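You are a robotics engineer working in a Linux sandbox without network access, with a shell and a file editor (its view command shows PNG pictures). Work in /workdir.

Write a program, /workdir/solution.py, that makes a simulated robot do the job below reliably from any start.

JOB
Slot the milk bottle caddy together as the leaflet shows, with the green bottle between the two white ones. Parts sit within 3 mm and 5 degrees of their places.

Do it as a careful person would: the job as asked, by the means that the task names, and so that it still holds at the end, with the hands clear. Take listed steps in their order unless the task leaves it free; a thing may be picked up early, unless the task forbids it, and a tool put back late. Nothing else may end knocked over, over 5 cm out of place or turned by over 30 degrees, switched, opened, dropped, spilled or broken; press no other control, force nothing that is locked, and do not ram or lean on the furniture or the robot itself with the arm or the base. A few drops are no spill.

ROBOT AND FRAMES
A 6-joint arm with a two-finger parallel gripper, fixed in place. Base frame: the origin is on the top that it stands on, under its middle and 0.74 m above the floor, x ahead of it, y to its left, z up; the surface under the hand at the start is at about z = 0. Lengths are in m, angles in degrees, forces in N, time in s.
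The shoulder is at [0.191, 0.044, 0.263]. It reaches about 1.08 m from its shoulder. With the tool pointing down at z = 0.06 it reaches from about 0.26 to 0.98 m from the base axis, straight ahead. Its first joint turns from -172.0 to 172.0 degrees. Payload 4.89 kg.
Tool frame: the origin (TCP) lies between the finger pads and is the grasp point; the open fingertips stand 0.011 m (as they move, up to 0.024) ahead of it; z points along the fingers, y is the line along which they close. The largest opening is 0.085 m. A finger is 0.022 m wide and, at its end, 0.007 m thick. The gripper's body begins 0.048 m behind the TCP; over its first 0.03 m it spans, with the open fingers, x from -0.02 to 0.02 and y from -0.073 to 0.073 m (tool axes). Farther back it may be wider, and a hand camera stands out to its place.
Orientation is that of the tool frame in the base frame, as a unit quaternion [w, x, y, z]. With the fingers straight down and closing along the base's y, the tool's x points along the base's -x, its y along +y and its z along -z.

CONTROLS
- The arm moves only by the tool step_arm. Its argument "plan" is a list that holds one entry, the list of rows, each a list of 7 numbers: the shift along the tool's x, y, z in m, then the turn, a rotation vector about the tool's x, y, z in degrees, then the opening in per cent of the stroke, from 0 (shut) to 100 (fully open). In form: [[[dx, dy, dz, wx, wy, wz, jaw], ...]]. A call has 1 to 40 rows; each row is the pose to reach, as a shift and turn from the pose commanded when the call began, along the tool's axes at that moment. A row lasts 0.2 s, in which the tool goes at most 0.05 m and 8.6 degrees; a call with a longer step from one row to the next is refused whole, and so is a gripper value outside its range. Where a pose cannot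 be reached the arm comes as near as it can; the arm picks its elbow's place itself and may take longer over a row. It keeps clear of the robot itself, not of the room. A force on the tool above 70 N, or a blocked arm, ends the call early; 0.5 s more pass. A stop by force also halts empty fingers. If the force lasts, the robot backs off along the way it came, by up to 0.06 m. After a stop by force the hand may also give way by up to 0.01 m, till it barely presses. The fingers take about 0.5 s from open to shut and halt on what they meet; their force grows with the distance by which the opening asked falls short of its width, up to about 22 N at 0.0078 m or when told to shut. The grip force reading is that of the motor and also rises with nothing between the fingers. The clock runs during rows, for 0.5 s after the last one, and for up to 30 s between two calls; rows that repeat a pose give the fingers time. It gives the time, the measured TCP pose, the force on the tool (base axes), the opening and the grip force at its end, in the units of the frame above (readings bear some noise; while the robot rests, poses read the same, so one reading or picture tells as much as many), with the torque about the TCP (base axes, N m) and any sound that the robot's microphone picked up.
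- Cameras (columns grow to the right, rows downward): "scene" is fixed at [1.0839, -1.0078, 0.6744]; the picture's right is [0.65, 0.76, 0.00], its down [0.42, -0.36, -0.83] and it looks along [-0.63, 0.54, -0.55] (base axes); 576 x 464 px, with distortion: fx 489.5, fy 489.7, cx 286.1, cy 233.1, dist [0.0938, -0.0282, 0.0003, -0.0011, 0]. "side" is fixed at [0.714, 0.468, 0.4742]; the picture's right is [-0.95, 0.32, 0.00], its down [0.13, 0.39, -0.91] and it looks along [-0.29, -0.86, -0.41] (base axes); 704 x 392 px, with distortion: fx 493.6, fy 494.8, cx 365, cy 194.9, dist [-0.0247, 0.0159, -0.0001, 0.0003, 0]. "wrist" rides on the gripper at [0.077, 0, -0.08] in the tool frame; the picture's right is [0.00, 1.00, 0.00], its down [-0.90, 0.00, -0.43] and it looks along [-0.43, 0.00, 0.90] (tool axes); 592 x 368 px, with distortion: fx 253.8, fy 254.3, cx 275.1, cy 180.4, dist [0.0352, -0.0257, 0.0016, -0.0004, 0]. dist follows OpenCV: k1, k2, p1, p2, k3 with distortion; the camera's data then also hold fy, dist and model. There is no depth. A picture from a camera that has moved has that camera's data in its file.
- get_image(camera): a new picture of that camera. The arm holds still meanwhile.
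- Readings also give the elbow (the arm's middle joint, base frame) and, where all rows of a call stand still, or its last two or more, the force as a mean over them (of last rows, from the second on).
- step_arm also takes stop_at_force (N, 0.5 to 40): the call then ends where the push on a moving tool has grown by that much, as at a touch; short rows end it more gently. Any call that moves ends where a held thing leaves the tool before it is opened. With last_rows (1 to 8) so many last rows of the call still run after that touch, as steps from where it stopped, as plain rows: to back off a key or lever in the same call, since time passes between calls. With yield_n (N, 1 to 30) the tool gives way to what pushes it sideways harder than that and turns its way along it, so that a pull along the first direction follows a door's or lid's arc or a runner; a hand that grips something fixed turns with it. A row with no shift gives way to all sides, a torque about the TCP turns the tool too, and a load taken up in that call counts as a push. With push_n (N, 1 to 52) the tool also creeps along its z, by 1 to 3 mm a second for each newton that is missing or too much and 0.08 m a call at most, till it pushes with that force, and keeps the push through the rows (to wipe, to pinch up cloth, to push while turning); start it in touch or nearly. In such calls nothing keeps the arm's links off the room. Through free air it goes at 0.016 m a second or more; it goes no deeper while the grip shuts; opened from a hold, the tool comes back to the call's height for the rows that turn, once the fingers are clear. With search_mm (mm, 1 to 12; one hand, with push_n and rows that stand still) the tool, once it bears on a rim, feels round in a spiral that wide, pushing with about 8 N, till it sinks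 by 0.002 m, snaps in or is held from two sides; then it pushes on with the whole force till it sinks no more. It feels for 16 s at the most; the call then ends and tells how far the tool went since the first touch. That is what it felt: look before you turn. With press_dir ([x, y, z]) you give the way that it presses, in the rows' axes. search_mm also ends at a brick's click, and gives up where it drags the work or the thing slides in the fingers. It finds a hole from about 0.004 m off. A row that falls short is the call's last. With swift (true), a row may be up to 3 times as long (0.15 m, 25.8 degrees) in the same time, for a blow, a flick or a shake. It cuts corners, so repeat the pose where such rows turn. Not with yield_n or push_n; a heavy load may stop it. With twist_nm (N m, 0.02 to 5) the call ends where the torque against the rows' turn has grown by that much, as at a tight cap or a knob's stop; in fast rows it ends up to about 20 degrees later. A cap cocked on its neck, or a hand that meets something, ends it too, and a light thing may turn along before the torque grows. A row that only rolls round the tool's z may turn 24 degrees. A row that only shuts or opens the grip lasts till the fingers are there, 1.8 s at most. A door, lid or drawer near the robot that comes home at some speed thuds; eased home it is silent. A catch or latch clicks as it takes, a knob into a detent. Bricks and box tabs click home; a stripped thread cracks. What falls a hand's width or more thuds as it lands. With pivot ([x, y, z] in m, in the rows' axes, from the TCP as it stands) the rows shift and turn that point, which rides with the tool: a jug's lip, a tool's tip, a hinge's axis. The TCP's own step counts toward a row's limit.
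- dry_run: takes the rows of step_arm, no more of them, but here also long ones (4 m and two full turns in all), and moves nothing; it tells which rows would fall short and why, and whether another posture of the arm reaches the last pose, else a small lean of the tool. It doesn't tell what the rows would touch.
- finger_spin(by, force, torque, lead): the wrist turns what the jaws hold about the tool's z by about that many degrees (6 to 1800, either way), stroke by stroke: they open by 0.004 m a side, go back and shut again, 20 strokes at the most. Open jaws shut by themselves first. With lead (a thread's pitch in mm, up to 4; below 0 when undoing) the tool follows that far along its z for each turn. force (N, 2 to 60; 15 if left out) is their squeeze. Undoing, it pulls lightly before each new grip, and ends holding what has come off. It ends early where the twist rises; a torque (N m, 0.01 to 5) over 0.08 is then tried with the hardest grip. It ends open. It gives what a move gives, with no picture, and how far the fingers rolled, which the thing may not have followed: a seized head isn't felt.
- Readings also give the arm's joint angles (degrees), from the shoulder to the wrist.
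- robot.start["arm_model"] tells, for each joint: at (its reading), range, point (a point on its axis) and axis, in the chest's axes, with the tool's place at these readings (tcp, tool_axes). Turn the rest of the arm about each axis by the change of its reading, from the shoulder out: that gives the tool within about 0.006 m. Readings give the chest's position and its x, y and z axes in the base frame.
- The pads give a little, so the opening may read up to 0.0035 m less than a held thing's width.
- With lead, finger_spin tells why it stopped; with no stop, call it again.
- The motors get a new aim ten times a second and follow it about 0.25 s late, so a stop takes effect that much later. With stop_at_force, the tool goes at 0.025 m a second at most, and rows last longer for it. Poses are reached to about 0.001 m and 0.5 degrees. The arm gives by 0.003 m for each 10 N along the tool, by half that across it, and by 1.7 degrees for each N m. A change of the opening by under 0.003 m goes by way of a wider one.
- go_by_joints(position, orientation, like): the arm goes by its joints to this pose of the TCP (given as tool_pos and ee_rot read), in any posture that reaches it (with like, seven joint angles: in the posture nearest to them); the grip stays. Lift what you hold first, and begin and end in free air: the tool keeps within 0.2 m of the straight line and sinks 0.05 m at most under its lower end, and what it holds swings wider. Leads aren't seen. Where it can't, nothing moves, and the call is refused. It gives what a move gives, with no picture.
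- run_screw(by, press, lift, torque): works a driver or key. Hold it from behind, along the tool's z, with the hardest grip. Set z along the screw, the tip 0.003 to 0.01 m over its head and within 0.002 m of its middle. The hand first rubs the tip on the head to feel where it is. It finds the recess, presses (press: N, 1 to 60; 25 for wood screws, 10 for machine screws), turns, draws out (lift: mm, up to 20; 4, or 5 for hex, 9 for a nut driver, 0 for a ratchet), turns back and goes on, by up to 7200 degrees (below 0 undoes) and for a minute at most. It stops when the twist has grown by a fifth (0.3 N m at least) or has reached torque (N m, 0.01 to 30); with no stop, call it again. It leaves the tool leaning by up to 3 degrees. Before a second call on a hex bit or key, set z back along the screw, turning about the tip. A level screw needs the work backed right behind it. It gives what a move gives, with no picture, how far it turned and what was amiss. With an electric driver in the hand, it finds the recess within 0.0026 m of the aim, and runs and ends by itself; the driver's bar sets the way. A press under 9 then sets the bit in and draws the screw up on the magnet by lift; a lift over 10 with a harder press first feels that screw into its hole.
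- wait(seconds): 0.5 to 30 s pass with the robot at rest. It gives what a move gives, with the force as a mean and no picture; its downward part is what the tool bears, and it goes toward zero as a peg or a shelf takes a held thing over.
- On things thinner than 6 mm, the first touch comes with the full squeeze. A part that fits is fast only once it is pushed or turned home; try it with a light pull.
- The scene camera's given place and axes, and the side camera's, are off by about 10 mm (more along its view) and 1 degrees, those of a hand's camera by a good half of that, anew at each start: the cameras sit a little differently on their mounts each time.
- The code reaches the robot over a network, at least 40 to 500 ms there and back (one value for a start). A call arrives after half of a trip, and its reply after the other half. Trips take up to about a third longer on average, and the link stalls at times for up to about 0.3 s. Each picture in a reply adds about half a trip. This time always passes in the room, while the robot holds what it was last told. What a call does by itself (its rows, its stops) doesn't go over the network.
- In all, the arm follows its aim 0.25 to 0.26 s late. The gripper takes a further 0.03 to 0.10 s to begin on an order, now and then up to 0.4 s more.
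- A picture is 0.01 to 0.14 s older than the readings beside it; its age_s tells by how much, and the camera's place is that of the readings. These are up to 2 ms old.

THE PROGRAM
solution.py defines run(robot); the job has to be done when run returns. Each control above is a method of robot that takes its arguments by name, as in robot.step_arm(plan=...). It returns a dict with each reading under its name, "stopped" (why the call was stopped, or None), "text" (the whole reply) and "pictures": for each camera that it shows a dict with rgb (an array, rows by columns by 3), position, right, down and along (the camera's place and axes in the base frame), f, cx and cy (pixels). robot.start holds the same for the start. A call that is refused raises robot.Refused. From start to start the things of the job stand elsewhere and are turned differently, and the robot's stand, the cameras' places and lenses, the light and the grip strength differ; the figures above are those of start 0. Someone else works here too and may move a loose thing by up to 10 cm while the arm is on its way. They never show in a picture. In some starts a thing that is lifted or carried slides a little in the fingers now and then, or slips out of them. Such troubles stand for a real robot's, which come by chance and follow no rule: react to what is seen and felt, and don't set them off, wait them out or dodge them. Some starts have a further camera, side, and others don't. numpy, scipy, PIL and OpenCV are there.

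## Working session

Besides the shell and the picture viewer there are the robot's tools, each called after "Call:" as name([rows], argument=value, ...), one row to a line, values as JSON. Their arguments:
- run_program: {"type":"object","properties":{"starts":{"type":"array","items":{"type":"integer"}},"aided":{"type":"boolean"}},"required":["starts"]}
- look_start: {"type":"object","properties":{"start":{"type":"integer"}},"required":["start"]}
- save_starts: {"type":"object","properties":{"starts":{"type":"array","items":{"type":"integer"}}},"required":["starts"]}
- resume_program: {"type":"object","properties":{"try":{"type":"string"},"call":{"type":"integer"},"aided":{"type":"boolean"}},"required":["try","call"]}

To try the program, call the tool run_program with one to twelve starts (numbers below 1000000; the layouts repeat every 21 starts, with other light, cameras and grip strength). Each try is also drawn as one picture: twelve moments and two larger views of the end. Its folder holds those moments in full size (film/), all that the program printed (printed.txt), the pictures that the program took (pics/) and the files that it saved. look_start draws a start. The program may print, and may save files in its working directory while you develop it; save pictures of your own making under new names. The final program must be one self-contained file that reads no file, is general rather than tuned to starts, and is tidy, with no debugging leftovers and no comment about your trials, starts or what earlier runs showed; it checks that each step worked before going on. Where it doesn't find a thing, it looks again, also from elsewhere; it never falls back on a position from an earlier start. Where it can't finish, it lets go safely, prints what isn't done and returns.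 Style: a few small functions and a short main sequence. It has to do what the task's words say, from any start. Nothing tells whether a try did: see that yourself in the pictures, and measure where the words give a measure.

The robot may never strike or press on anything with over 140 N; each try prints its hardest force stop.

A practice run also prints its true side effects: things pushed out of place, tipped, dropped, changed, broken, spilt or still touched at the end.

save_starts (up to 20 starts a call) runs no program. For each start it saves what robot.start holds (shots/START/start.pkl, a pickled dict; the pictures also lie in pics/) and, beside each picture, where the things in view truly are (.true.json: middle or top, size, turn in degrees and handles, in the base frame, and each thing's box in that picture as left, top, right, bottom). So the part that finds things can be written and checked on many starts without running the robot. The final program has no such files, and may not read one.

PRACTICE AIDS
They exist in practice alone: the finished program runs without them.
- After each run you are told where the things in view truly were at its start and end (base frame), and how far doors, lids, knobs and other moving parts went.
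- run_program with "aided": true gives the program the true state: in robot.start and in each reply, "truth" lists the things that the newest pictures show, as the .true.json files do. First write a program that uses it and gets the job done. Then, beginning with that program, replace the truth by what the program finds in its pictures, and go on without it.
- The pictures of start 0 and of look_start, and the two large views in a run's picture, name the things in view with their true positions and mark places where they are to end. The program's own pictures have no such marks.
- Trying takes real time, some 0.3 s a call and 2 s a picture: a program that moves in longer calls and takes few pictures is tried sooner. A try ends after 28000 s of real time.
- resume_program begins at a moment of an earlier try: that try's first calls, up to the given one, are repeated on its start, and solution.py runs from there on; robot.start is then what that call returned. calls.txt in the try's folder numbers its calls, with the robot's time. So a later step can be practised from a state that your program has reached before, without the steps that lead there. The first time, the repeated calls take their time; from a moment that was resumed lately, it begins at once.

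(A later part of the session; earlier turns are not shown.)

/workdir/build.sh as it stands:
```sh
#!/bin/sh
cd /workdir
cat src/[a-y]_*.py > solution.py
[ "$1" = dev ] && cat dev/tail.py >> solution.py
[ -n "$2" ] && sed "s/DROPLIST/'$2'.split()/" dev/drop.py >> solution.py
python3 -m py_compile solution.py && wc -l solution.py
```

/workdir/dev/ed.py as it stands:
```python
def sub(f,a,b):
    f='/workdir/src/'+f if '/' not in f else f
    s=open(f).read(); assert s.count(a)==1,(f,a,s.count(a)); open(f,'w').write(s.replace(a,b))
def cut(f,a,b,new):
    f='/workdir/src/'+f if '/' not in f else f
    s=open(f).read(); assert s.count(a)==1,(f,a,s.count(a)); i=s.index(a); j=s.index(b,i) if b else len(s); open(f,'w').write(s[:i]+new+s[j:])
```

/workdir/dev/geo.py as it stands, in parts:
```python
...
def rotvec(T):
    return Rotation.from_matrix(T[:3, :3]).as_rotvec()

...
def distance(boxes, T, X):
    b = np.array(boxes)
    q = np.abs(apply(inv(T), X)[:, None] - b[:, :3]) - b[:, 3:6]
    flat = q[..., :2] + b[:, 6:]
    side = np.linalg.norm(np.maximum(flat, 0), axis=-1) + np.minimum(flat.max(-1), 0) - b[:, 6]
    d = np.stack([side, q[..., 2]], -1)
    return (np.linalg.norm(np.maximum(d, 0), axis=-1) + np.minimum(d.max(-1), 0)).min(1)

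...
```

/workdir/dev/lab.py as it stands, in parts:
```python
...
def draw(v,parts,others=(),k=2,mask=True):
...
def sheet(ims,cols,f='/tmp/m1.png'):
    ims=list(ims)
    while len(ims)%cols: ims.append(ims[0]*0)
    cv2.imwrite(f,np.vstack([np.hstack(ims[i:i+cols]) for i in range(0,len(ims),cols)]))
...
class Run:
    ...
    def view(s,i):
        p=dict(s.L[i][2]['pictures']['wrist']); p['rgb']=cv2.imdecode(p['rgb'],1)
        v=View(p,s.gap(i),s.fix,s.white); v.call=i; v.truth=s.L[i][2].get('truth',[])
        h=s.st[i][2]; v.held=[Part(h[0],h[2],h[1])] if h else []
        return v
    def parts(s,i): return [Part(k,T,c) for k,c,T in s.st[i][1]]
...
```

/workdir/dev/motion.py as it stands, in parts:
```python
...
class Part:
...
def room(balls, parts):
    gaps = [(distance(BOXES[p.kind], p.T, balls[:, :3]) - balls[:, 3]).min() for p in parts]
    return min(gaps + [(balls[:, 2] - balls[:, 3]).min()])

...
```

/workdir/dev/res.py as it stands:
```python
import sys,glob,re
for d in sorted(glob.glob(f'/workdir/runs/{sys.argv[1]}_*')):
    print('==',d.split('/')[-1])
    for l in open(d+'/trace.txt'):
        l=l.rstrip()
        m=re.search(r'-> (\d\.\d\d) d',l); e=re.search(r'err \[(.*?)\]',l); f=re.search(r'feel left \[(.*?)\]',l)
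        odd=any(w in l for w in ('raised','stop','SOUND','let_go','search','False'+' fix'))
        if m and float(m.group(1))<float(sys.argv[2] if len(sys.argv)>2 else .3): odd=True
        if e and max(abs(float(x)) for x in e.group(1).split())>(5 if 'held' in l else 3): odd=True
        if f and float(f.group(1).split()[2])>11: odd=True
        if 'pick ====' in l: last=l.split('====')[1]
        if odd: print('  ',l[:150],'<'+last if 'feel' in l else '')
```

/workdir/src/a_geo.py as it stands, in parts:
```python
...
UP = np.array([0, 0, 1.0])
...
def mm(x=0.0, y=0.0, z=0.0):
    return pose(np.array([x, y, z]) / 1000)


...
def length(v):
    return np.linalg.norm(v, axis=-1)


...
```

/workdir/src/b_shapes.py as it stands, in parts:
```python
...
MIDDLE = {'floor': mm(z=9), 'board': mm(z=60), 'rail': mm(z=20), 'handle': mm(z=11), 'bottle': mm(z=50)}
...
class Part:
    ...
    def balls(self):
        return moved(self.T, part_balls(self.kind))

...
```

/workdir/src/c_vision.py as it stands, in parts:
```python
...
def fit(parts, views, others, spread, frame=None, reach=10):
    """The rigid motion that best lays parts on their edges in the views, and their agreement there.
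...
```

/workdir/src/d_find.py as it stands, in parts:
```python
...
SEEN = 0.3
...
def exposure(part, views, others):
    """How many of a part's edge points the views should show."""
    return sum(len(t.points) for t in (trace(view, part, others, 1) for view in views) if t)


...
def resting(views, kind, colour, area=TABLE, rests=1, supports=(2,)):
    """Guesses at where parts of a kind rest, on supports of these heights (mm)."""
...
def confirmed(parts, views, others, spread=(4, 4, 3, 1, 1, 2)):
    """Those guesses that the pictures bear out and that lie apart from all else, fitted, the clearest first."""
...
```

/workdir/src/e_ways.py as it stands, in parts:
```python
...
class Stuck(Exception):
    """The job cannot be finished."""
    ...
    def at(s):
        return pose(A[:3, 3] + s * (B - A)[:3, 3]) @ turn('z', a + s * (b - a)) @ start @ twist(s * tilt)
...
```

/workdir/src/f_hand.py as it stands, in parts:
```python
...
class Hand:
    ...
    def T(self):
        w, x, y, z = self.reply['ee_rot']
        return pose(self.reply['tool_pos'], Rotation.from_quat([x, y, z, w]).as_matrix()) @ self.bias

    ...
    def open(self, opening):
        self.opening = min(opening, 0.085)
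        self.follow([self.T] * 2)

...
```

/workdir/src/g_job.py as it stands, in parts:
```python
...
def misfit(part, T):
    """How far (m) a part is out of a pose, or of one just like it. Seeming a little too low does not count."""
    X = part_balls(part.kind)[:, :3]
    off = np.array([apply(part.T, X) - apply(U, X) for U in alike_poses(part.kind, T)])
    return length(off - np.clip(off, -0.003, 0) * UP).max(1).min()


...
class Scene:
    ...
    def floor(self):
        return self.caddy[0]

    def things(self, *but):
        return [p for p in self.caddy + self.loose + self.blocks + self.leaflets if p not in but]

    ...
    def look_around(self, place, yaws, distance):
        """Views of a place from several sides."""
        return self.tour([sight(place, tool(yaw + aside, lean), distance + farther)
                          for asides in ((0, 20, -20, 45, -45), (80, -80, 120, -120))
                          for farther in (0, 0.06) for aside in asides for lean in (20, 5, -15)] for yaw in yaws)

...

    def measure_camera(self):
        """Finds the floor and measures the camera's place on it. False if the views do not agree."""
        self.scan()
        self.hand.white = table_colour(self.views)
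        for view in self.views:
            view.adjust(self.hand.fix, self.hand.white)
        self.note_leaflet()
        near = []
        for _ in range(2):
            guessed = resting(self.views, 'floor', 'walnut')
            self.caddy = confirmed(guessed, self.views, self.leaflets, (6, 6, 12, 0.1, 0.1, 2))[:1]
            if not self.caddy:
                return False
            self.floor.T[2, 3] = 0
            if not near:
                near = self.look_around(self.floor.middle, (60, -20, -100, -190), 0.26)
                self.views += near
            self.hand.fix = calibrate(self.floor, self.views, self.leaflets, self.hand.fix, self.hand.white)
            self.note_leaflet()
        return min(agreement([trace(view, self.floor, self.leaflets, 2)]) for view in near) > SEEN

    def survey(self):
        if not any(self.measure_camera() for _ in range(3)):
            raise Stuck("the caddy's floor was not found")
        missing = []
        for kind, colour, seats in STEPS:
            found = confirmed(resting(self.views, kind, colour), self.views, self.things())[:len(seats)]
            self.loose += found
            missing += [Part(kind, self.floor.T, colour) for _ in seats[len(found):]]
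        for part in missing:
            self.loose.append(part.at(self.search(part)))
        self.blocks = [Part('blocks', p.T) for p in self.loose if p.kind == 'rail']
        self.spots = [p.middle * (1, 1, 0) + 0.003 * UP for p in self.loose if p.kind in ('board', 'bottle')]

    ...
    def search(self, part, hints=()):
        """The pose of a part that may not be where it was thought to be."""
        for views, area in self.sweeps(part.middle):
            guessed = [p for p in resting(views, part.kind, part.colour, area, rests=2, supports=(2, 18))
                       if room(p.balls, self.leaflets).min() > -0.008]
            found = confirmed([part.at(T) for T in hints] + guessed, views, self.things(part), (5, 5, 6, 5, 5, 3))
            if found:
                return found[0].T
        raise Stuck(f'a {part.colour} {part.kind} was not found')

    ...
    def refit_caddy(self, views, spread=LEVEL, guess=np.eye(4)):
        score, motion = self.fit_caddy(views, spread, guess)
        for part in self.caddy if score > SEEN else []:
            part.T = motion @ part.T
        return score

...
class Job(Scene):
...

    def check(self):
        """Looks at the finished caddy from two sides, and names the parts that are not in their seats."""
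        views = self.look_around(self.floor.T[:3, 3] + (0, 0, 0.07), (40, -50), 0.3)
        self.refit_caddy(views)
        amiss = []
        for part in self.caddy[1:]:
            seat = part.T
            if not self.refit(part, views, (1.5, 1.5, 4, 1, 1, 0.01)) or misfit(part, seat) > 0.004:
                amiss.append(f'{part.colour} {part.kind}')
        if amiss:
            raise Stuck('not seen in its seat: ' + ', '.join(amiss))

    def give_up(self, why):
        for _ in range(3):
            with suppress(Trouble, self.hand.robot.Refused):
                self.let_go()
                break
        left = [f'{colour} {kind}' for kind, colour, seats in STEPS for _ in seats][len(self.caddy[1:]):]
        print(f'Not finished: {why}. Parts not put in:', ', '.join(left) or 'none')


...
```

Call:
run_program(starts=[100,101,102,103,105,98,95,96], aided=true)

```text
start 100: the program ran to its end; ended at 564 s after 352 calls; force stops 0; side effects: none; picture: runs/023_start100/film.png
truly, at the start (base frame, m): caddy floor middle [0.45, -0.505, 0.009], turned -161.0 degrees; caddy end board middle [0.354, -0.81, 0.01], turned 89.0 degrees; caddy side rail middle [0.382, -0.146, 0.024], turned -172.0 degrees; caddy end board middle [0.355, -0.682, 0.01], turned 89.0 degrees; caddy side rail middle [0.373, -0.087, 0.024], turned -172.0 degrees; caddy handle middle [0.397, -0.241, 0.015], turned 7.0 degrees; white milk bottle middle [0.498, -0.656, 0.054], turned 3.0 degrees; green milk bottle middle [0.509, -0.833, 0.054], turned 179.0 degrees; white milk bottle middle [0.51, -0.748, 0.054], turned 179.0 degrees; caddy leaflet middle [0.051, -0.48, 0.133], turned 82.0 degrees; caddy board tray middle [0.415, -0.747, 0.007], turned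 89.0 degrees
truly, at the end (base frame, m): caddy floor middle [0.451, -0.505, 0.009], turned -160.0 degrees; caddy end board middle [0.544, -0.471, 0.079], turned -70.0 degrees; caddy side rail middle [0.462, -0.536, 0.05], turned -160.0 degrees; caddy end board middle [0.358, -0.538, 0.079], turned 110.0 degrees; caddy side rail middle [0.439, -0.473, 0.05], turned -160.0 degrees; caddy handle middle [0.451, -0.505, 0.138], turned 20.0 degrees; white milk bottle middle [0.394, -0.525, 0.056], turned -22.0 degrees; green milk bottle middle [0.45, -0.505, 0.056], turned 162.0 degrees; white milk bottle middle [0.507, -0.484, 0.056], turned 169.0 degrees; caddy board tray middle [0.415, -0.747, 0.007], turned 89.0 degrees
The caddy is together.
calls 353 t 564 cpu 106

start 101: the program ran to its end; ended at 516 s after 291 calls; force stops 0; side effects: none; picture: runs/023_start101/film.png
truly, at the start (base frame, m): caddy floor middle [0.414, -0.435, 0.009], turned -128.0 degrees; caddy end board middle [0.359, -0.813, 0.01], turned 91.0 degrees; caddy side rail middle [0.402, -0.084, 0.024], turned 171.0 degrees; caddy end board middle [0.356, -0.685, 0.01], turned 91.0 degrees; caddy side rail middle [0.411, -0.024, 0.024], turned 171.0 degrees; caddy handle middle [0.391, -0.151, 0.015], turned 171.0 degrees; white milk bottle middle [0.535, -0.648, 0.054], turned 145.0 degrees; green milk bottle middle [0.516, -0.831, 0.054], turned -179.0 degrees; white milk bottle middle [0.514, -0.746, 0.054], turned -179.0 degrees; caddy rail tray middle [0.405, -0.064, 0.009], turned 81.0 degrees
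truly, at the end (base frame, m): caddy floor middle [0.415, -0.435, 0.009], turned -128.0 degrees; caddy end board middle [0.476, -0.357, 0.079], turned -38.0 degrees; caddy side rail middle [0.441, -0.455, 0.05], turned -128.0 degrees; caddy end board middle [0.354, -0.513, 0.079], turned 142.0 degrees; caddy side rail middle [0.388, -0.414, 0.05], turned -128.0 degrees; caddy handle middle [0.414, -0.435, 0.138], turned -128.0 degrees; white milk bottle middle [0.378, -0.482, 0.056], turned 152.0 degrees; green milk bottle middle [0.414, -0.434, 0.056], turned -172.0 degrees; white milk bottle middle [0.452, -0.387, 0.056], turned -172.0 degrees; caddy board tray middle [0.419, -0.748, 0.007], turned 91.0 degrees
The caddy is together.
calls 292 t 516 cpu 103

start 102: the program ran to its end; ended at 575 s after 310 calls; force stops 0; side effects: none; picture: runs/023_start102/film.png
truly, at the start (base frame, m): caddy floor middle [0.425, -0.344, 0.009], turned 160.0 degrees; caddy end board middle [0.363, -0.85, 0.01], turned 95.0 degrees; caddy side rail middle [0.404, -0.084, 0.024], turned 170.0 degrees; caddy end board middle [0.353, -0.722, 0.01], turned 95.0 degrees; caddy side rail middle [0.414, -0.024, 0.024], turned 170.0 degrees; caddy handle middle [0.393, -0.151, 0.015], turned 170.0 degrees; white milk bottle middle [0.506, -0.689, 0.054], turned -175.0 degrees; green milk bottle middle [0.504, -0.88, 0.054], turned -74.0 degrees; white milk bottle middle [0.513, -0.773, 0.054], turned -175.0 degrees; caddy rail tray middle [0.407, -0.064, 0.009], turned 80.0 degrees
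truly, at the end (base frame, m): caddy floor middle [0.426, -0.344, 0.009], turned 160.0 degrees; caddy end board middle [0.333, -0.31, 0.079], turned 70.0 degrees; caddy side rail middle [0.438, -0.313, 0.05], turned 160.0 degrees; caddy end board middle [0.519, -0.379, 0.079], turned 70.0 degrees; caddy side rail middle [0.414, -0.376, 0.05], turned 160.0 degrees; caddy handle middle [0.426, -0.344, 0.138], turned 160.0 degrees; white milk bottle middle [0.482, -0.366, 0.056], turned 164.0 degrees; green milk bottle middle [0.426, -0.345, 0.056], turned -5.0 degrees; white milk bottle middle [0.369, -0.324, 0.056], turned 134.0 degrees; caddy board tray middle [0.419, -0.781, 0.007], turned 95.0 degrees; caddy leaflet middle [0.097, -0.469, 0.133], turned 89.0 degrees
The caddy is together.
calls 311 t 575 cpu 104

start 103: the program ran to its end; ended at 533 s after 310 calls; force stops 0; side effects: none; picture: runs/023_start103/film.png
truly, at the start (base frame, m): caddy floor middle [0.345, -0.371, 0.009], turned 30.0 degrees; caddy end board middle [0.305, -0.894, 0.01], turned 93.0 degrees; caddy side rail middle [0.338, -0.105, 0.024], turned -180.0 degrees; caddy end board middle [0.298, -0.767, 0.01], turned 93.0 degrees; caddy side rail middle [0.338, -0.045, 0.024], turned -180.0 degrees; caddy handle middle [0.322, -0.079, 0.015], turned -1.0 degrees; white milk bottle middle [0.373, -0.556, 0.05], turned -13.0 degrees; green milk bottle middle [0.462, -0.907, 0.054], turned -177.0 degrees; white milk bottle middle [0.445, -0.753, 0.054], turned -116.0 degrees; caddy rail tray middle [0.338, -0.085, 0.009], turned 90.0 degrees
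truly, at the end (base frame, m): caddy floor middle [0.346, -0.371, 0.009], turned 30.0 degrees; caddy end board middle [0.431, -0.322, 0.079], turned -60.0 degrees; caddy side rail middle [0.363, -0.401, 0.05], turned -150.0 degrees; caddy end board middle [0.26, -0.422, 0.079], turned 121.0 degrees; caddy side rail middle [0.328, -0.343, 0.05], turned -150.0 degrees; caddy handle middle [0.345, -0.372, 0.138], turned 30.0 degrees; white milk bottle middle [0.294, -0.401, 0.056], turned -13.0 degrees; green milk bottle middle [0.345, -0.372, 0.056], turned -163.0 degrees; white milk bottle middle [0.397, -0.341, 0.056], turned -85.0 degrees; caddy leaflet middle [0.077, -0.578, 0.133], turned 91.0 degrees; caddy board tray middle [0.363, -0.827, 0.007], turned 93.0 degrees
The caddy is together.
calls 311 t 533 cpu 104

start 105: the program ran to its end; ended at 715 s after 354 calls; force stops 0; side effects: none; picture: runs/023_start105/film.png
truly, at the start (base frame, m): caddy floor middle [0.384, -0.414, 0.009], turned -154.0 degrees; caddy end board middle [0.348, -0.824, 0.01], turned 97.0 degrees; caddy side rail middle [0.394, -0.074, 0.024], turned -178.0 degrees; caddy end board middle [0.333, -0.697, 0.01], turned 97.0 degrees; caddy side rail middle [0.397, -0.015, 0.024], turned -178.0 degrees; caddy handle middle [0.386, -0.137, 0.015], turned -180.0 degrees; white milk bottle middle [0.485, -0.657, 0.054], turned -173.0 degrees; green milk bottle middle [0.507, -0.839, 0.054], turned 164.0 degrees; white milk bottle middle [0.495, -0.742, 0.054], turned -173.0 degrees; caddy rail tray middle [0.405, -0.055, 0.009], turned 92.0 degrees
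truly, at the end (base frame, m): caddy floor middle [0.384, -0.416, 0.009], turned -153.0 degrees; caddy end board middle [0.472, -0.372, 0.079], turned 117.0 degrees; caddy side rail middle [0.369, -0.387, 0.05], turned -153.0 degrees; caddy end board middle [0.295, -0.461, 0.079], turned 117.0 degrees; caddy side rail middle [0.399, -0.447, 0.05], turned -153.0 degrees; caddy handle middle [0.384, -0.417, 0.138], turned -154.0 degrees; white milk bottle middle [0.33, -0.443, 0.056], turned -176.0 degrees; green milk bottle middle [0.383, -0.417, 0.056], turned 176.0 degrees; white milk bottle middle [0.439, -0.389, 0.056], turned -176.0 degrees; caddy board tray middle [0.403, -0.757, 0.007], turned 98.0 degrees; caddy leaflet middle [0.139, -0.432, 0.133], turned 105.0 degrees
The caddy is together.
calls 355 t 714 cpu 114

start 98: the program ran to its end; ended at 672 s after 343 calls; force stops 0; side effects: none; picture: runs/023_start98/film.png
truly, at the start (base frame, m): caddy floor middle [0.409, -0.453, 0.009], turned -132.0 degrees; caddy end board middle [0.36, -0.841, 0.01], turned 103.0 degrees; caddy side rail middle [0.383, -0.146, 0.024], turned 179.0 degrees; caddy end board middle [0.332, -0.716, 0.01], turned 103.0 degrees; caddy side rail middle [0.384, -0.086, 0.024], turned 179.0 degrees; caddy handle middle [0.415, -0.113, 0.015], turned -179.0 degrees; white milk bottle middle [0.488, -0.649, 0.054], turned 165.0 degrees; green milk bottle middle [0.517, -0.827, 0.054], turned -167.0 degrees; white milk bottle middle [0.48, -0.761, 0.054], turned 129.0 degrees; caddy rail tray middle [0.383, -0.126, 0.009], turned 89.0 degrees
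truly, at the end (base frame, m): caddy floor middle [0.408, -0.453, 0.009], turned -132.0 degrees; caddy end board middle [0.475, -0.379, 0.079], turned -42.0 degrees; caddy side rail middle [0.433, -0.475, 0.05], turned -132.0 degrees; caddy end board middle [0.342, -0.526, 0.079], turned 138.0 degrees; caddy side rail middle [0.383, -0.43, 0.05], turned -132.0 degrees; caddy handle middle [0.408, -0.453, 0.138], turned -132.0 degrees; white milk bottle middle [0.367, -0.497, 0.056], turned -178.0 degrees; green milk bottle middle [0.408, -0.452, 0.056], turned -165.0 degrees; white milk bottle middle [0.449, -0.408, 0.056], turned 117.0 degrees; caddy board tray middle [0.405, -0.765, 0.007], turned 103.0 degrees; caddy leaflet middle [0.082, -0.444, 0.133], turned 91.0 degrees
Trying again: the board is not where it was.
The caddy is together.
calls 344 t 672 cpu 117

start 95: the program ran to its end; ended at 603 s after 330 calls; force stops 0; side effects: none; picture: runs/023_start95/film.png
truly, at the start (base frame, m): caddy floor middle [0.381, -0.389, 0.009], turned 81.0 degrees; caddy end board middle [0.346, -0.804, 0.01], turned 88.0 degrees; caddy side rail middle [0.398, -0.063, 0.024], turned -177.0 degrees; caddy end board middle [0.35, -0.676, 0.01], turned 88.0 degrees; caddy side rail middle [0.395, -0.003, 0.024], turned -177.0 degrees; caddy handle middle [0.401, -0.131, 0.015], turned -177.0 degrees; white milk bottle middle [0.502, -0.549, 0.05], turned 14.0 degrees; green milk bottle middle [0.482, -0.787, 0.054], turned 179.0 degrees; white milk bottle middle [0.5, -0.668, 0.054], turned 105.0 degrees; caddy rail tray middle [0.397, -0.043, 0.009], turned 93.0 degrees
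truly, at the end (base frame, m): caddy floor middle [0.381, -0.389, 0.009], turned 81.0 degrees; caddy end board middle [0.396, -0.291, 0.079], turned -9.0 degrees; caddy side rail middle [0.414, -0.394, 0.05], turned -99.0 degrees; caddy end board middle [0.366, -0.487, 0.079], turned 171.0 degrees; caddy side rail middle [0.348, -0.384, 0.05], turned -99.0 degrees; caddy handle middle [0.381, -0.389, 0.138], turned -99.0 degrees; white milk bottle middle [0.372, -0.448, 0.056], turned 51.0 degrees; green milk bottle middle [0.38, -0.389, 0.056], turned -179.0 degrees; white milk bottle middle [0.39, -0.33, 0.056], turned 95.0 degrees; caddy board tray middle [0.409, -0.742, 0.007], turned 88.0 degrees
Trying again: the bottle is not where it was.
Not finished: not seen in its seat: white rail. Parts not put in: none
calls 331 t 603 cpu 121

start 96: the program ran to its end; ended at 527 s after 328 calls; force stops 0; side effects: none; picture: runs/023_start96/film.png
truly, at the start (base frame, m): caddy floor middle [0.29, -0.42, 0.009], turned 70.0 degrees; caddy end board middle [0.28, -0.853, 0.01], turned 83.0 degrees; caddy side rail middle [0.324, -0.103, 0.024], turned 166.0 degrees; caddy end board middle [0.296, -0.726, 0.01], turned 83.0 degrees; caddy side rail middle [0.339, -0.045, 0.024], turned 166.0 degrees; caddy handle middle [0.468, -0.425, 0.011], turned -114.0 degrees; white milk bottle middle [0.464, -0.711, 0.054], turned -84.0 degrees; green milk bottle middle [0.415, -0.891, 0.054], turned 79.0 degrees; white milk bottle middle [0.443, -0.809, 0.054], turned 173.0 degrees; caddy rail tray middle [0.329, -0.084, 0.009], turned 76.0 degrees
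truly, at the end (base frame, m): caddy floor middle [0.29, -0.42, 0.009], turned 70.0 degrees; caddy end board middle [0.324, -0.327, 0.079], turned -20.0 degrees; caddy side rail middle [0.259, -0.408, 0.05], turned -110.0 degrees; caddy end board middle [0.257, -0.513, 0.079], turned 160.0 degrees; caddy side rail middle [0.322, -0.432, 0.05], turned -110.0 degrees; caddy handle middle [0.29, -0.421, 0.138], turned -110.0 degrees; white milk bottle middle [0.27, -0.477, 0.056], turned -29.0 degrees; green milk bottle middle [0.291, -0.42, 0.056], turned 74.0 degrees; white milk bottle middle [0.31, -0.365, 0.056], turned 167.0 degrees; caddy board tray middle [0.349, -0.797, 0.007], turned 83.0 degrees; caddy leaflet middle [-0.005, -0.427, 0.133], turned 79.0 degrees
Not finished: not seen in its seat: white rail. Parts not put in: none
calls 329 t 528 cpu 106
```

```bash
cd /workdir; export OMP_NUM_THREADS=1; for s in 95 96; do awk '/check/{f=1} f' runs/023_start$s/trace.txt | cut -c1-130; done; python3 dev/res.py 023 0.2 | cut -c1-150; python3 - <<'E'
exec(open('/workdir/dev/lab.py').read())
ims=[]
for r in ('023_start95','023_start96'):
    A=Run(r); f=A.fits[-1]
    for i in f[2]: ims.append(draw(A.view(i),[p for p in A.parts(i) if p.kind=='rail'],[p for p in A.parts(i) if p.kind!='rail'],k=1.5))
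sheet(ims,2)
E
```

```text
[324 590] check 
[328 598] refit_caddy -> 0.53 d[ 0.2  0.3 -0.1] r0.1 floor err [0.4 1.6 0.3] yaw 0.4 tilt 0.1/0
[328 598] refit -> 0.63 d[0.  0.2 0.5] r0.1 board err [0.6 1.9 0.7] yaw 0.4 tilt 0.1/0
[328 598] refit -> 0.55 d[-0.2 -0.2 -0.2] r0.2 board err [0.  1.3 0.3] yaw 0.4 tilt 0.1/0
[328 598] refit -> 0.59 d[ 0.  -0.2 -0.5] r0.3 rail err [ 0.5  1.4 -0.2] yaw 0.4 tilt 0.2/0
[328 598] refit -> 0.25 d[ 0.1 -0.  -0.2] r0.1 rail err [0.3 1.6 0.3] yaw 0.4 tilt 0.1/0
[328 598] refit -> 0.64 d[0.5 0.2 0.6] r0.5 bottle err [0.9 1.5 0.9] yaw 0.0 tilt 0.4/0
[328 598] refit -> 0.62 d[ 0.3 -1.1  0.9] r0.6 bottle err [0.6 0.8 1.2] yaw 0.0 tilt 0.6/0
[328 598] refit -> 0.46 d[-0.3 -0.6 -0.1] r0.2 bottle err [1.1 1.  0.2] yaw 0.0 tilt 0.2/0
[328 598] refit -> 0.59 d[ 0.2 -0.2 -0.6] r0.4 handle err [ 0.5  1.3 -0.3] yaw 0.4 tilt 0.4/0
[328 598] check raised Stuck('not seen in its seat: white rail')
[328 598] let_go 
[322 517] check 
[326 524] refit_caddy -> 0.55 d[ 0.5  0.2 -0. ] r0.1 floor err [-0.2 -0.   0.3] yaw 0.1 tilt 0.0/0
[326 524] refit -> 0.65 d[ 0.1  0.1 -0. ] r0.1 board err [-0.8 -0.1  0.2] yaw 0.1 tilt 0.1/0
[326 524] refit -> 0.50 d[-0.2 -0.2  0.4] r0.2 board err [-0.8 -0.2  0.8] yaw 0.1 tilt 0.2/0
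[326 524] refit -> 0.22 d[-0.2  0.1 -0.5] r0.2 rail err [-0.8 -0.7  0.3] yaw 0.1 tilt 0.0/0
[326 524] refit -> 0.49 d[ 0.  -0.2 -0.1] r0.3 rail err [-0.7  0.3  0.2] yaw 0.1 tilt 0.3/0
[326 524] refit -> 0.59 d[ 0.3 -0.1  0.5] r0.1 bottle err [-0.3  0.4  0.7] yaw 0.0 tilt 0.1/0
[326 524] refit -> 0.58 d[-0.  -0.9  0.8] r0.5 bottle err [0.1 0.4 1.1] yaw 0.0 tilt 0.5/0
[326 524] refit -> 0.45 d[ 0.5  0.2 -0.3] r0.2 bottle err [-0.7  0.1  0. ] yaw 0.0 tilt 0.2/0
[326 524] refit -> 0.59 d[ 0.3 -0.2  0. ] r0.2 handle err [0.  0.7 0.3] yaw 0.1 tilt 0.1/0
[326 524] check raised Stuck('not seen in its seat: white rail')
[326 524] let_go 
== 023_start100
   [156 252] feel left [-0.9 -0.8 24.2] r [-0.   0.1  0.1] gap 0.0081 < white rail
== 023_start101
== 023_start102
== 023_start103
== 023_start105
   [25 48] search white bottle 
   [49 119] search -> bottle err [ 0.4 -1.   0. ] yaw 0.0 tilt 0.7/0 
== 023_start95
   [76 142] refit_caddy -> 0.19 d[ 0.3  0.5 -0. ] r0.1 floor err [0.6 0.6 0. ] yaw 0.5 tilt 0.1/0 
   [215 398] refit -> 0.30 d[-0.4  0.5  1.3] r0.3 bottle err [51.8  0.3  0.1] yaw 0.0 tilt 0.2/0 
   [215 398] pick raised Trouble('the bottle is not where it was') 
   [215 398] let_go 
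   [223 414] search white bottle 
   [229 433] search -> bottle err [0.7 0.7 0.4] yaw 0.0 tilt 0.2/0 
   [328 598] check raised Stuck('not seen in its seat: white rail') 
   [328 598] let_go 
== 023_start96
   [184 290] refit_held -> 0.34 d[ -0.1   0.  -14.5] r0.1 rail err [-0.4  0.5  6.5] yaw -0.5 tilt 0.1/1 n 1 
   [326 524] check raised Stuck('not seen in its seat: white rail') 
   [326 524] let_go 
== 023_start98
   [83 165] refit -> 0.41 d[0.  0.8 1.2] r0.2 board err [-12.7 -49.3   0.3] yaw -0.3 tilt 89.8/90 
   [83 165] pick raised Trouble('the board is not where it was') 
   [83 165] let_go 
   [92 188] search walnut board 
   [98 202] search -> board err [ 0.5 -0.3  3. ] yaw -0.4 tilt 90.1/90 
```

View /tmp/m1.png

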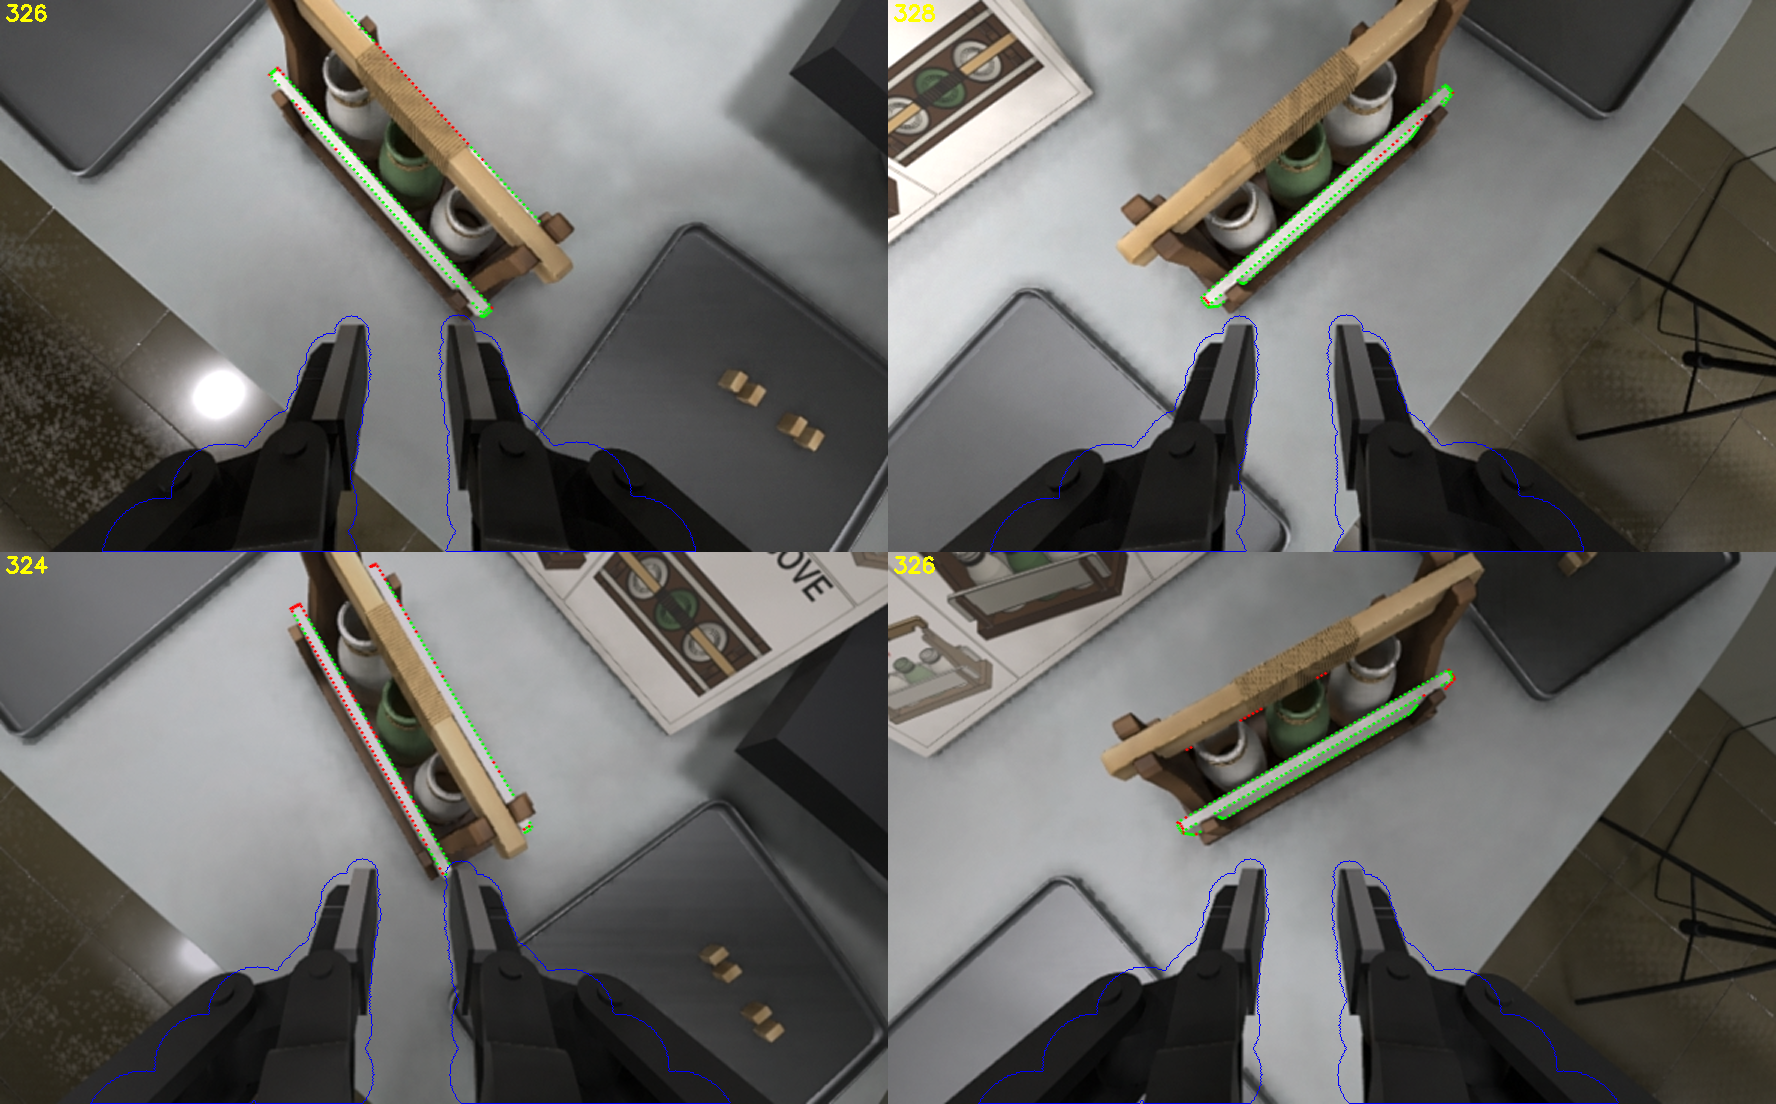

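```bash
cd /workdir; export OMP_NUM_THREADS=1; python3 - <<'E'
exec(open('dev/ed.py').read())
cut('g_job.py',"    def check(self):","    def give_up(",'''    def check(self):
        """Looks at the finished caddy from side after side until every part has been seen in its seat."""
        def seated(part):
            motion, score = fit([part], views, self.things(part), (1.5, 1.5, 4, 1, 1, 0.01))
            return score > SEEN and misfit(part.at(motion @ part.T), part.T) < 0.004

        heading, unseen = np.degrees(rotvec(self.floor.T)[2]), self.caddy[1:]
        for sides in ((70, -110), (0, 180), (125, -55)):
            views = self.look_around(self.floor.T[:3, 3] + 0.07 * UP, heading + np.array(sides), 0.3)
            self.refit_caddy(views)
            unseen = [part for part in unseen if not seated(part)]
            if not unseen:
                return
        raise Stuck('not seen in its seat: ' + ', '.join(f'{p.colour} {p.kind}' for p in unseen))

''')
E
python3 - <<'E'
exec(open('/workdir/dev/lab.py').read())
A=Run('023_start105')
for f in A.fits:
    if f[0]<=49 and f[1][0][:2]==('bottle','white') and f[-1]>0.15: print(f[0],f[2],((f[7]@f[1][0][2])[:3,3]*1000).round(),round(f[-1],2))
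print([i for i in A.st if i<=25])
sheet([draw(A.view(i),[],k=1,mask=False) for i in sorted(A.st)[:4]],2)
E
sed -n '/^\[15[0-9]/,/^\[17[0-9]/p' runs/023_start100/trace.txt | cut -c1-130
```

```text
25 [15, 17, 11] [ 496. -742.    4.] 0.37
25 [15, 13, 11] [ 485. -658.    1.] 0.29
25 [7, 9, 19] [ 244. -351.    1.] 0.25
25 [7, 9, 3] [ 234. -284.   -1.] 0.26
25 [7, 3, 9] [ 227. -253.   -0.] 0.23
25 [17, 23, 13] [ 265. -594.    2.] 0.2
49 [37, 39, 35] [ 485. -658.    4.] 0.36
49 [37, 35, 39] [ 496. -743.   -1.] 0.38
49 [37, 39, 35] [ 485. -658.    5.] 0.35
49 [37, 39, 35] [ 495. -742.    5.] 0.35
49 [35, 37, 39] [ 269. -538.   25.] 0.2
49 [35, 39, 37] [ 271. -543.   42.] 0.2
49 [39, 43, 37] [ 253. -409.   43.] 0.17
[3, 5, 7, 9, 11, 13, 15, 17, 19, 21, 23, 25]
[150 243] refit_held -> 0.41 d[ -0.1   0.2 -13.5] r0.2 rail err [-0.5  0.7  2.9] yaw -0.4 tilt 0.2/4 n 1
[150 243] refit_caddy -> 0.56 d[-0.1 -0.2 -0.1] r0.1 floor err [-1.   0.6 -0.2] yaw -0.3 tilt 0.0/0
[152 244] refit_held -> 0.47 d[ 0.1 -0.1 -3.6] r0.1 rail err [-0.5  0.5 -1.3] yaw -0.5 tilt 0.2/4 n 1
[152 244] refit_caddy -> 0.58 d[ 0.1 -0.   0. ] r0.0 floor err [-0.9  0.6 -0.2] yaw -0.4 tilt 0.0/0
[155 247] settle 3 [-0.3  0.3 -0.2 -0.1 -0.3  0.1]
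[156 252] feel left [-0.9 -0.8 24.2] r [-0.   0.1  0.1] gap 0.0081
[159 254] refit_held -> 0.43 d[ 0.1 -0.1 -1. ] r0.1 rail err [-0.3 -0.1 -2.5] yaw -0.6 tilt 0.3/5 n 1
[159 254] refit_caddy -> 0.58 d[1.  0.5 0. ] r0.1 floor err [-0.9  0.1 -0.2] yaw -0.3 tilt 0.0/0
[168 261] settle 9 [ 0.5  0.4  0.2  0.2  1.1 -1.1]
[169 268] feel left [ 0.8 -0.5  4. ] r [ 0.1  0.1 -0.1] gap 0.0081
[174 273] refit_caddy -> 0.61 d[0.2 0.4 0.2] r0.2 floor err [-0.7  0.6 -0. ] yaw -0.1 tilt 0.0/0
```

View /tmp/m1.png

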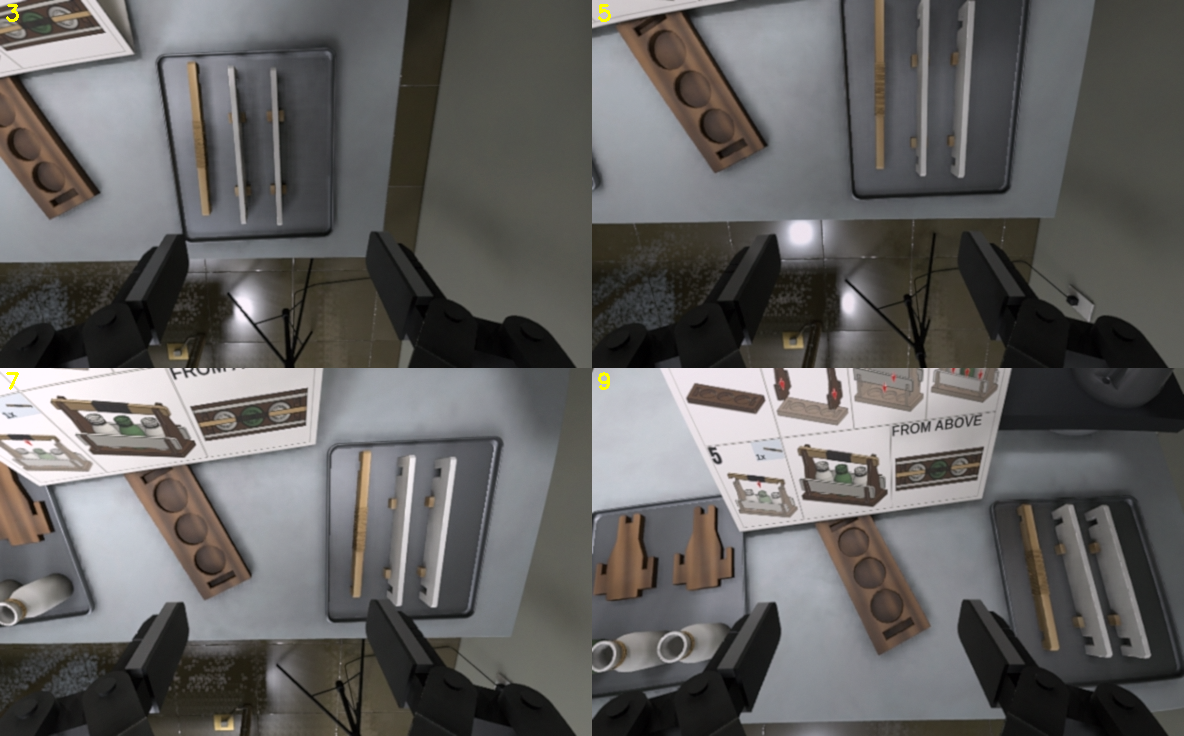

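```bash
cd /workdir; export OMP_NUM_THREADS=1; cat > dev/margins.py <<'E'
exec(open('/workdir/dev/lab.py').read())
import collections
D=collections.defaultdict(list)
N={'floor': 'caddy floor', 'board': 'caddy end board', 'rail': 'caddy side rail', 'handle': 'caddy handle'}
for d in sorted(sum((glob.glob(f'/workdir/runs/{a}_*') for a in sys.argv[1:]),[])):
    R=Run(d.split('/')[-1])
    c0=min(f[0] for f in R.fits if f[1][0][0]=='board')
    tr=[t for e in R.L[:c0+1] for t in e[2].get('truth',[])]
    leaf=[p for p in R.parts(min(i for i in R.st if i>c0)) if p.kind=='leaflet']
    for f in R.fits:
        if f[0]==c0 and f[1][0][0]!='floor':
            k,c,T=f[1][0]; p=Part(k,f[7]@T,c); m=(p.T@(mm(z=73) if k=='board' else MIDDLE[k]))[:3,3]
            ok=any(t['name']==N.get(k,f'{c} milk bottle') and length(m-t['centre'])<0.008 for t in tr)
            inleaf=room(p.balls,leaf).min()<=-0.008
            near=any(length(m-t['centre'])<0.05 for t in tr if 'tray' not in t['name'])
            D[k,c,'true' if ok else 'leaf' if inleaf else 'near' if near else 'false'].append((round(float(f[-1]),2),d[-8:]))
for k,v in sorted(D.items()):
    v.sort(reverse=k[2]!='true'); print(k,len(v),[x[0] for x in v[:8]],v[0][1])
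E
python3 dev/margins.py 019 020 021 022 023
```

```text
Traceback (most recent call last):
  File "/workdir/dev/margins.py", line 6, in <module>
    R=Run(d.split('/')[-1])
  File "<string>", line 49, in __init__
FileNotFoundError: [Errno 2] No such file or directory: '/workdir/runs/020_start22/log.pkl'
```

```bash
cd /workdir; export OMP_NUM_THREADS=1; sed -i "s|    R=Run(d.split('/')\[-1\])|    if not os.path.exists(d+'/log.pkl'): continue\n    R=Run(d.split('/')[-1])|" dev/margins.py; python3 dev/margins.py 018 019 020 021 022 023; du -sh runs; df -h /workdir | tail -1
```

```text
('board', 'walnut', 'false') 2 [0.13, 0.09] _start10
('board', 'walnut', 'near') 94 [0.36, 0.35, 0.33, 0.32, 0.3, 0.27, 0.25, 0.25] _start95
('board', 'walnut', 'true') 48 [0.47, 0.47, 0.49, 0.5, 0.5, 0.5, 0.5, 0.51] _start30
('bottle', 'green', 'false') 13 [0.04, 0.04, 0.04, 0.04, 0.04, 0.03, 0.03, 0.02] _start27
('bottle', 'green', 'leaf') 17 [0.06, 0.06, 0.06, 0.05, 0.05, 0.05, 0.05, 0.04] start100
('bottle', 'green', 'near') 90 [0.11, 0.11, 0.11, 0.11, 0.1, 0.1, 0.1, 0.1] start102
('bottle', 'green', 'true') 24 [0.48, 0.52, 0.52, 0.54, 0.55, 0.55, 0.56, 0.56] _start25
('bottle', 'white', 'false') 26 [0.22, 0.19, 0.19, 0.19, 0.18, 0.17, 0.17, 0.17] _start10
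('bottle', 'white', 'leaf') 68 [0.27, 0.27, 0.26, 0.26, 0.26, 0.25, 0.25, 0.23] start102
('bottle', 'white', 'near') 2 [0.14, 0.09] _start27
('bottle', 'white', 'true') 48 [0.29, 0.35, 0.37, 0.37, 0.37, 0.37, 0.39, 0.39] start105
('handle', 'oak', 'false') 57 [0.38, 0.37, 0.37, 0.37, 0.36, 0.36, 0.36, 0.35] start102
('handle', 'oak', 'near') 63 [0.42, 0.4, 0.4, 0.39, 0.39, 0.39, 0.38, 0.38] start100
('handle', 'oak', 'true') 24 [0.54, 0.56, 0.57, 0.6, 0.61, 0.63, 0.66, 0.66] start103
('rail', 'white', 'false') 95 [0.52, 0.32, 0.32, 0.27, 0.27, 0.27, 0.27, 0.25] 8_start0
('rail', 'white', 'near') 1 [0.14] _start27
('rail', 'white', 'true') 48 [0.34, 0.35, 0.39, 0.4, 0.4, 0.41, 0.43, 0.43] start105
1.8G	runs
/dev/vda        252G  3.2G   78G   4% /
```

```bash
cd /workdir; export OMP_NUM_THREADS=1; python3 - <<'E'
exec(open('dev/ed.py').read())
sub('/workdir/dev/margins.py',"            D[k,c,","            ex=exposure(p,[R.view(i) for i in f[2]],[Part(a,U,b) for a,b,U in f[3]]) if f[-1]>0.25 else 0\n            if not ok and f[-1]>0.3 and k=='rail': print(d[-8:],m,f[-1],ex)\n            D[k,c,")
sub('/workdir/dev/margins.py',"round(float(f[-1]),2),d","round(float(f[-1]*ex**.5),1),d")
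E
python3 dev/margins.py 018 019 020 021 022 023
```

```text
8_start0 [ 0.29 -0.5   0.02] 0.5198685637089475 210
9_start0 [ 0.29 -0.5   0.02] 0.32203927690849987 401
9_start0 [ 0.29 -0.47  0.02] 0.3237488214506363 363
('board', 'walnut', 'false') 2 [0.0, 0.0] _start30
('board', 'walnut', 'near') 94 [1.9, 1.7, 1.7, 1.3, 1.3, 1.1, 1.1, 0.0] _start22
('board', 'walnut', 'true') 48 [11.5, 11.7, 12.0, 12.0, 12.1, 12.2, 12.3, 12.3] _start30
('bottle', 'green', 'false') 13 [0.0, 0.0, 0.0, 0.0, 0.0, 0.0, 0.0, 0.0] start100
('bottle', 'green', 'leaf') 17 [0.0, 0.0, 0.0, 0.0, 0.0, 0.0, 0.0, 0.0] start105
('bottle', 'green', 'near') 90 [0.0, 0.0, 0.0, 0.0, 0.0, 0.0, 0.0, 0.0] start105
('bottle', 'green', 'true') 24 [8.5, 9.8, 9.9, 10.0, 10.3, 10.4, 10.4, 10.4] _start25
('bottle', 'white', 'false') 26 [0.0, 0.0, 0.0, 0.0, 0.0, 0.0, 0.0, 0.0] start103
('bottle', 'white', 'leaf') 68 [4.9, 4.0, 3.8, 3.6, 3.5, 2.7, 0.0, 0.0] start102
('bottle', 'white', 'near') 2 [0.0, 0.0] _start96
('bottle', 'white', 'true') 48 [5.9, 7.0, 7.3, 7.5, 7.5, 7.5, 7.8, 7.8] start105
('handle', 'oak', 'false') 57 [8.0, 7.9, 7.8, 7.7, 7.6, 7.6, 7.6, 7.6] _start22
('handle', 'oak', 'near') 63 [8.4, 7.7, 7.5, 7.5, 7.3, 7.2, 7.2, 7.1] start100
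('handle', 'oak', 'true') 24 [12.1, 13.8, 14.3, 14.4, 14.5, 15.8, 15.8, 16.3] start103
('rail', 'white', 'false') 95 [7.5, 6.4, 6.3, 6.2, 5.6, 5.6, 5.5, 5.4] 8_start0
('rail', 'white', 'near') 1 [0.0] _start27
('rail', 'white', 'true') 48 [8.6, 8.8, 10.1, 10.2, 10.2, 10.3, 10.6, 10.6] start105
```

```bash
cd /workdir; export OMP_NUM_THREADS=1; sed "s|            if not ok and f\[-1\]>0.3 and k=='rail': print.*|            L0=[Part(a,U,b) for a,b,U in f[3] if a=='leaflet']\n            if not ok and f[-1]>0.21 and c=='white': print(d[-8:],k,m,round(f[-1],2),ex,round(1000*L0[0].distance(p.balls[:,:3]).mean()),round(1000*L0[0].distance(p.balls[:,:3]).min()),round(1000*room(p.balls,L0).min()))|; /^for k,v in sorted/,\$d" dev/margins.py > /tmp/r5.py; python3 /tmp/r5.py 018 019 021 022 023
```

```text
8_start0 rail [ 0.29 -0.46  0.02] 0.27 417 4 -1 -5
8_start0 rail [ 0.29 -0.47  0.02] 0.22 0 5 -2 -6
8_start0 rail [ 0.29 -0.5   0.02] 0.52 210 6 0 -4
8_start0 rail [ 0.29 -0.44  0.02] 0.27 415 4 -1 -5
8_start0 bottle [ 0.27 -0.6   0.05] 0.27 177 9 -2 -16
8_start0 bottle [ 0.23 -0.25  0.05] 0.21 0 11 4 -13
8_start0 bottle [ 0.24 -0.5   0.05] 0.26 108 14 0 -14
_start21 rail [ 0.29 -0.46  0.02] 0.24 0 4 -1 -5
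_start21 rail [ 0.3  -0.5   0.02] 0.22 0 4 -2 -6
_start21 rail [ 0.29 -0.47  0.02] 0.24 0 4 -1 -5
_start21 bottle [ 0.27 -0.6   0.05] 0.26 182 9 -1 -15
_start21 bottle [ 0.23 -0.25  0.05] 0.21 0 10 2 -12
_start21 bottle [ 0.24 -0.35  0.05] 0.21 0 12 7 -16
_start37 bottle [ 0.15 -0.42  0.05] 0.21 0 29 8 -17
9_start0 rail [ 0.29 -0.46  0.02] 0.27 414 5 -1 -5
9_start0 rail [ 0.29 -0.5   0.02] 0.32 401 5 -1 -5
9_start0 rail [ 0.29 -0.44  0.02] 0.27 409 5 -2 -6
9_start0 rail [ 0.29 -0.47  0.02] 0.32 363 5 -1 -5
9_start0 bottle [ 0.28 -0.6   0.05] 0.23 0 11 3 -12
_start27 rail [ 0.12 -0.39  0.02] 0.22 0 26 19 2
_start10 bottle [ 0.19 -0.71  0.05] 0.22 0 47 24 -1
_start26 bottle [ 0.13 -0.49  0.05] 0.22 0 18 3 -22
_start26 bottle [ 0.16 -0.63  0.05] 0.21 0 21 -2 -27
_start26 bottle [ 0.13 -0.49  0.05] 0.21 0 18 2 -23
start100 rail [ 0.15 -0.56  0.03] 0.23 0 23 14 4
start100 rail [ 0.16 -0.55  0.03] 0.23 0 23 15 5
start100 rail [ 0.15 -0.58  0.03] 0.22 0 23 15 5
start100 rail [ 0.16 -0.53  0.03] 0.23 0 23 15 5
start100 bottle [ 0.12 -0.53  0.05] 0.21 0 15 2 -23
start101 rail [ 0.15 -0.49  0.02] 0.21 0 14 -1 -5
start101 rail [ 0.15 -0.51  0.02] 0.21 0 15 -2 -6
start101 bottle [ 0.15 -0.47  0.05] 0.22 0 19 0 -25
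start102 bottle [ 0.18 -0.63  0.05] 0.27 326 20 -1 -26
start102 bottle [ 0.18 -0.61  0.05] 0.25 0 19 1 -24
start103 bottle [ 0.14 -0.64  0.05] 0.21 0 10 6 -18
start105 rail [ 0.29 -0.45  0.02] 0.23 0 4 -2 -6
start105 rail [ 0.29 -0.44  0.02] 0.23 0 5 -2 -6
start105 bottle [ 0.24 -0.35  0.05] 0.25 224 11 5 -15
start105 bottle [ 0.23 -0.28  0.05] 0.26 233 11 4 -13
start105 bottle [ 0.23 -0.25  0.05] 0.23 0 10 2 -12
_start95 rail [ 0.15 -0.67  0.02] 0.25 621 13 5 0
_start95 rail [ 0.16 -0.62  0.02] 0.25 0 13 5 1
_start95 bottle [ 0.12 -0.66  0.05] 0.23 0 15 0 -25
```

```bash
cd /workdir; export OMP_NUM_THREADS=1; python3 - <<'E'
exec(open('dev/ed.py').read())
sub('g_job.py',"""            found = confirmed(resting(self.views, kind, colour), self.views, self.things())[:len(seats)]
""","""            guessed = filter(self.off_leaflet, resting(self.views, kind, colour))
            found = confirmed(guessed, self.views, self.things())[:len(seats)]
""")
sub('g_job.py',"""            guessed = [p for p in resting(views, part.kind, part.colour, area, rests=2, supports=(2, 18))
                       if room(p.balls, self.leaflets).min() > -0.008]
            found = confirmed([part.at(T) for T in hints] + guessed, views, self.things(part), (5, 5, 6, 5, 5, 3))
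""","""            guessed = filter(self.off_leaflet, resting(views, part.kind, part.colour, area, rests=2, supports=(2, 18)))
            found = confirmed([*map(part.at, hints), *guessed], views, self.things(part), (5, 5, 6, 5, 5, 3))
""")
sub('g_job.py',"    def measure_camera(self):",'''    def off_leaflet(self, part):
        """False for a guess that can only be the leaflet's print or its edge."""
        gaps = np.min([leaflet.distance(part.balls[:, :3]) for leaflet in self.leaflets], axis=0)
        return gaps.mean() > 0.012 and (gaps - part.balls[:, 3]).min() > -0.01

    def measure_camera(self):''')
E
awk 'length>120{print FILENAME": "FNR": "length}' src/*.py; ./build.sh dev "board bottle rail handle"
```

```text
1489 solution.py
```

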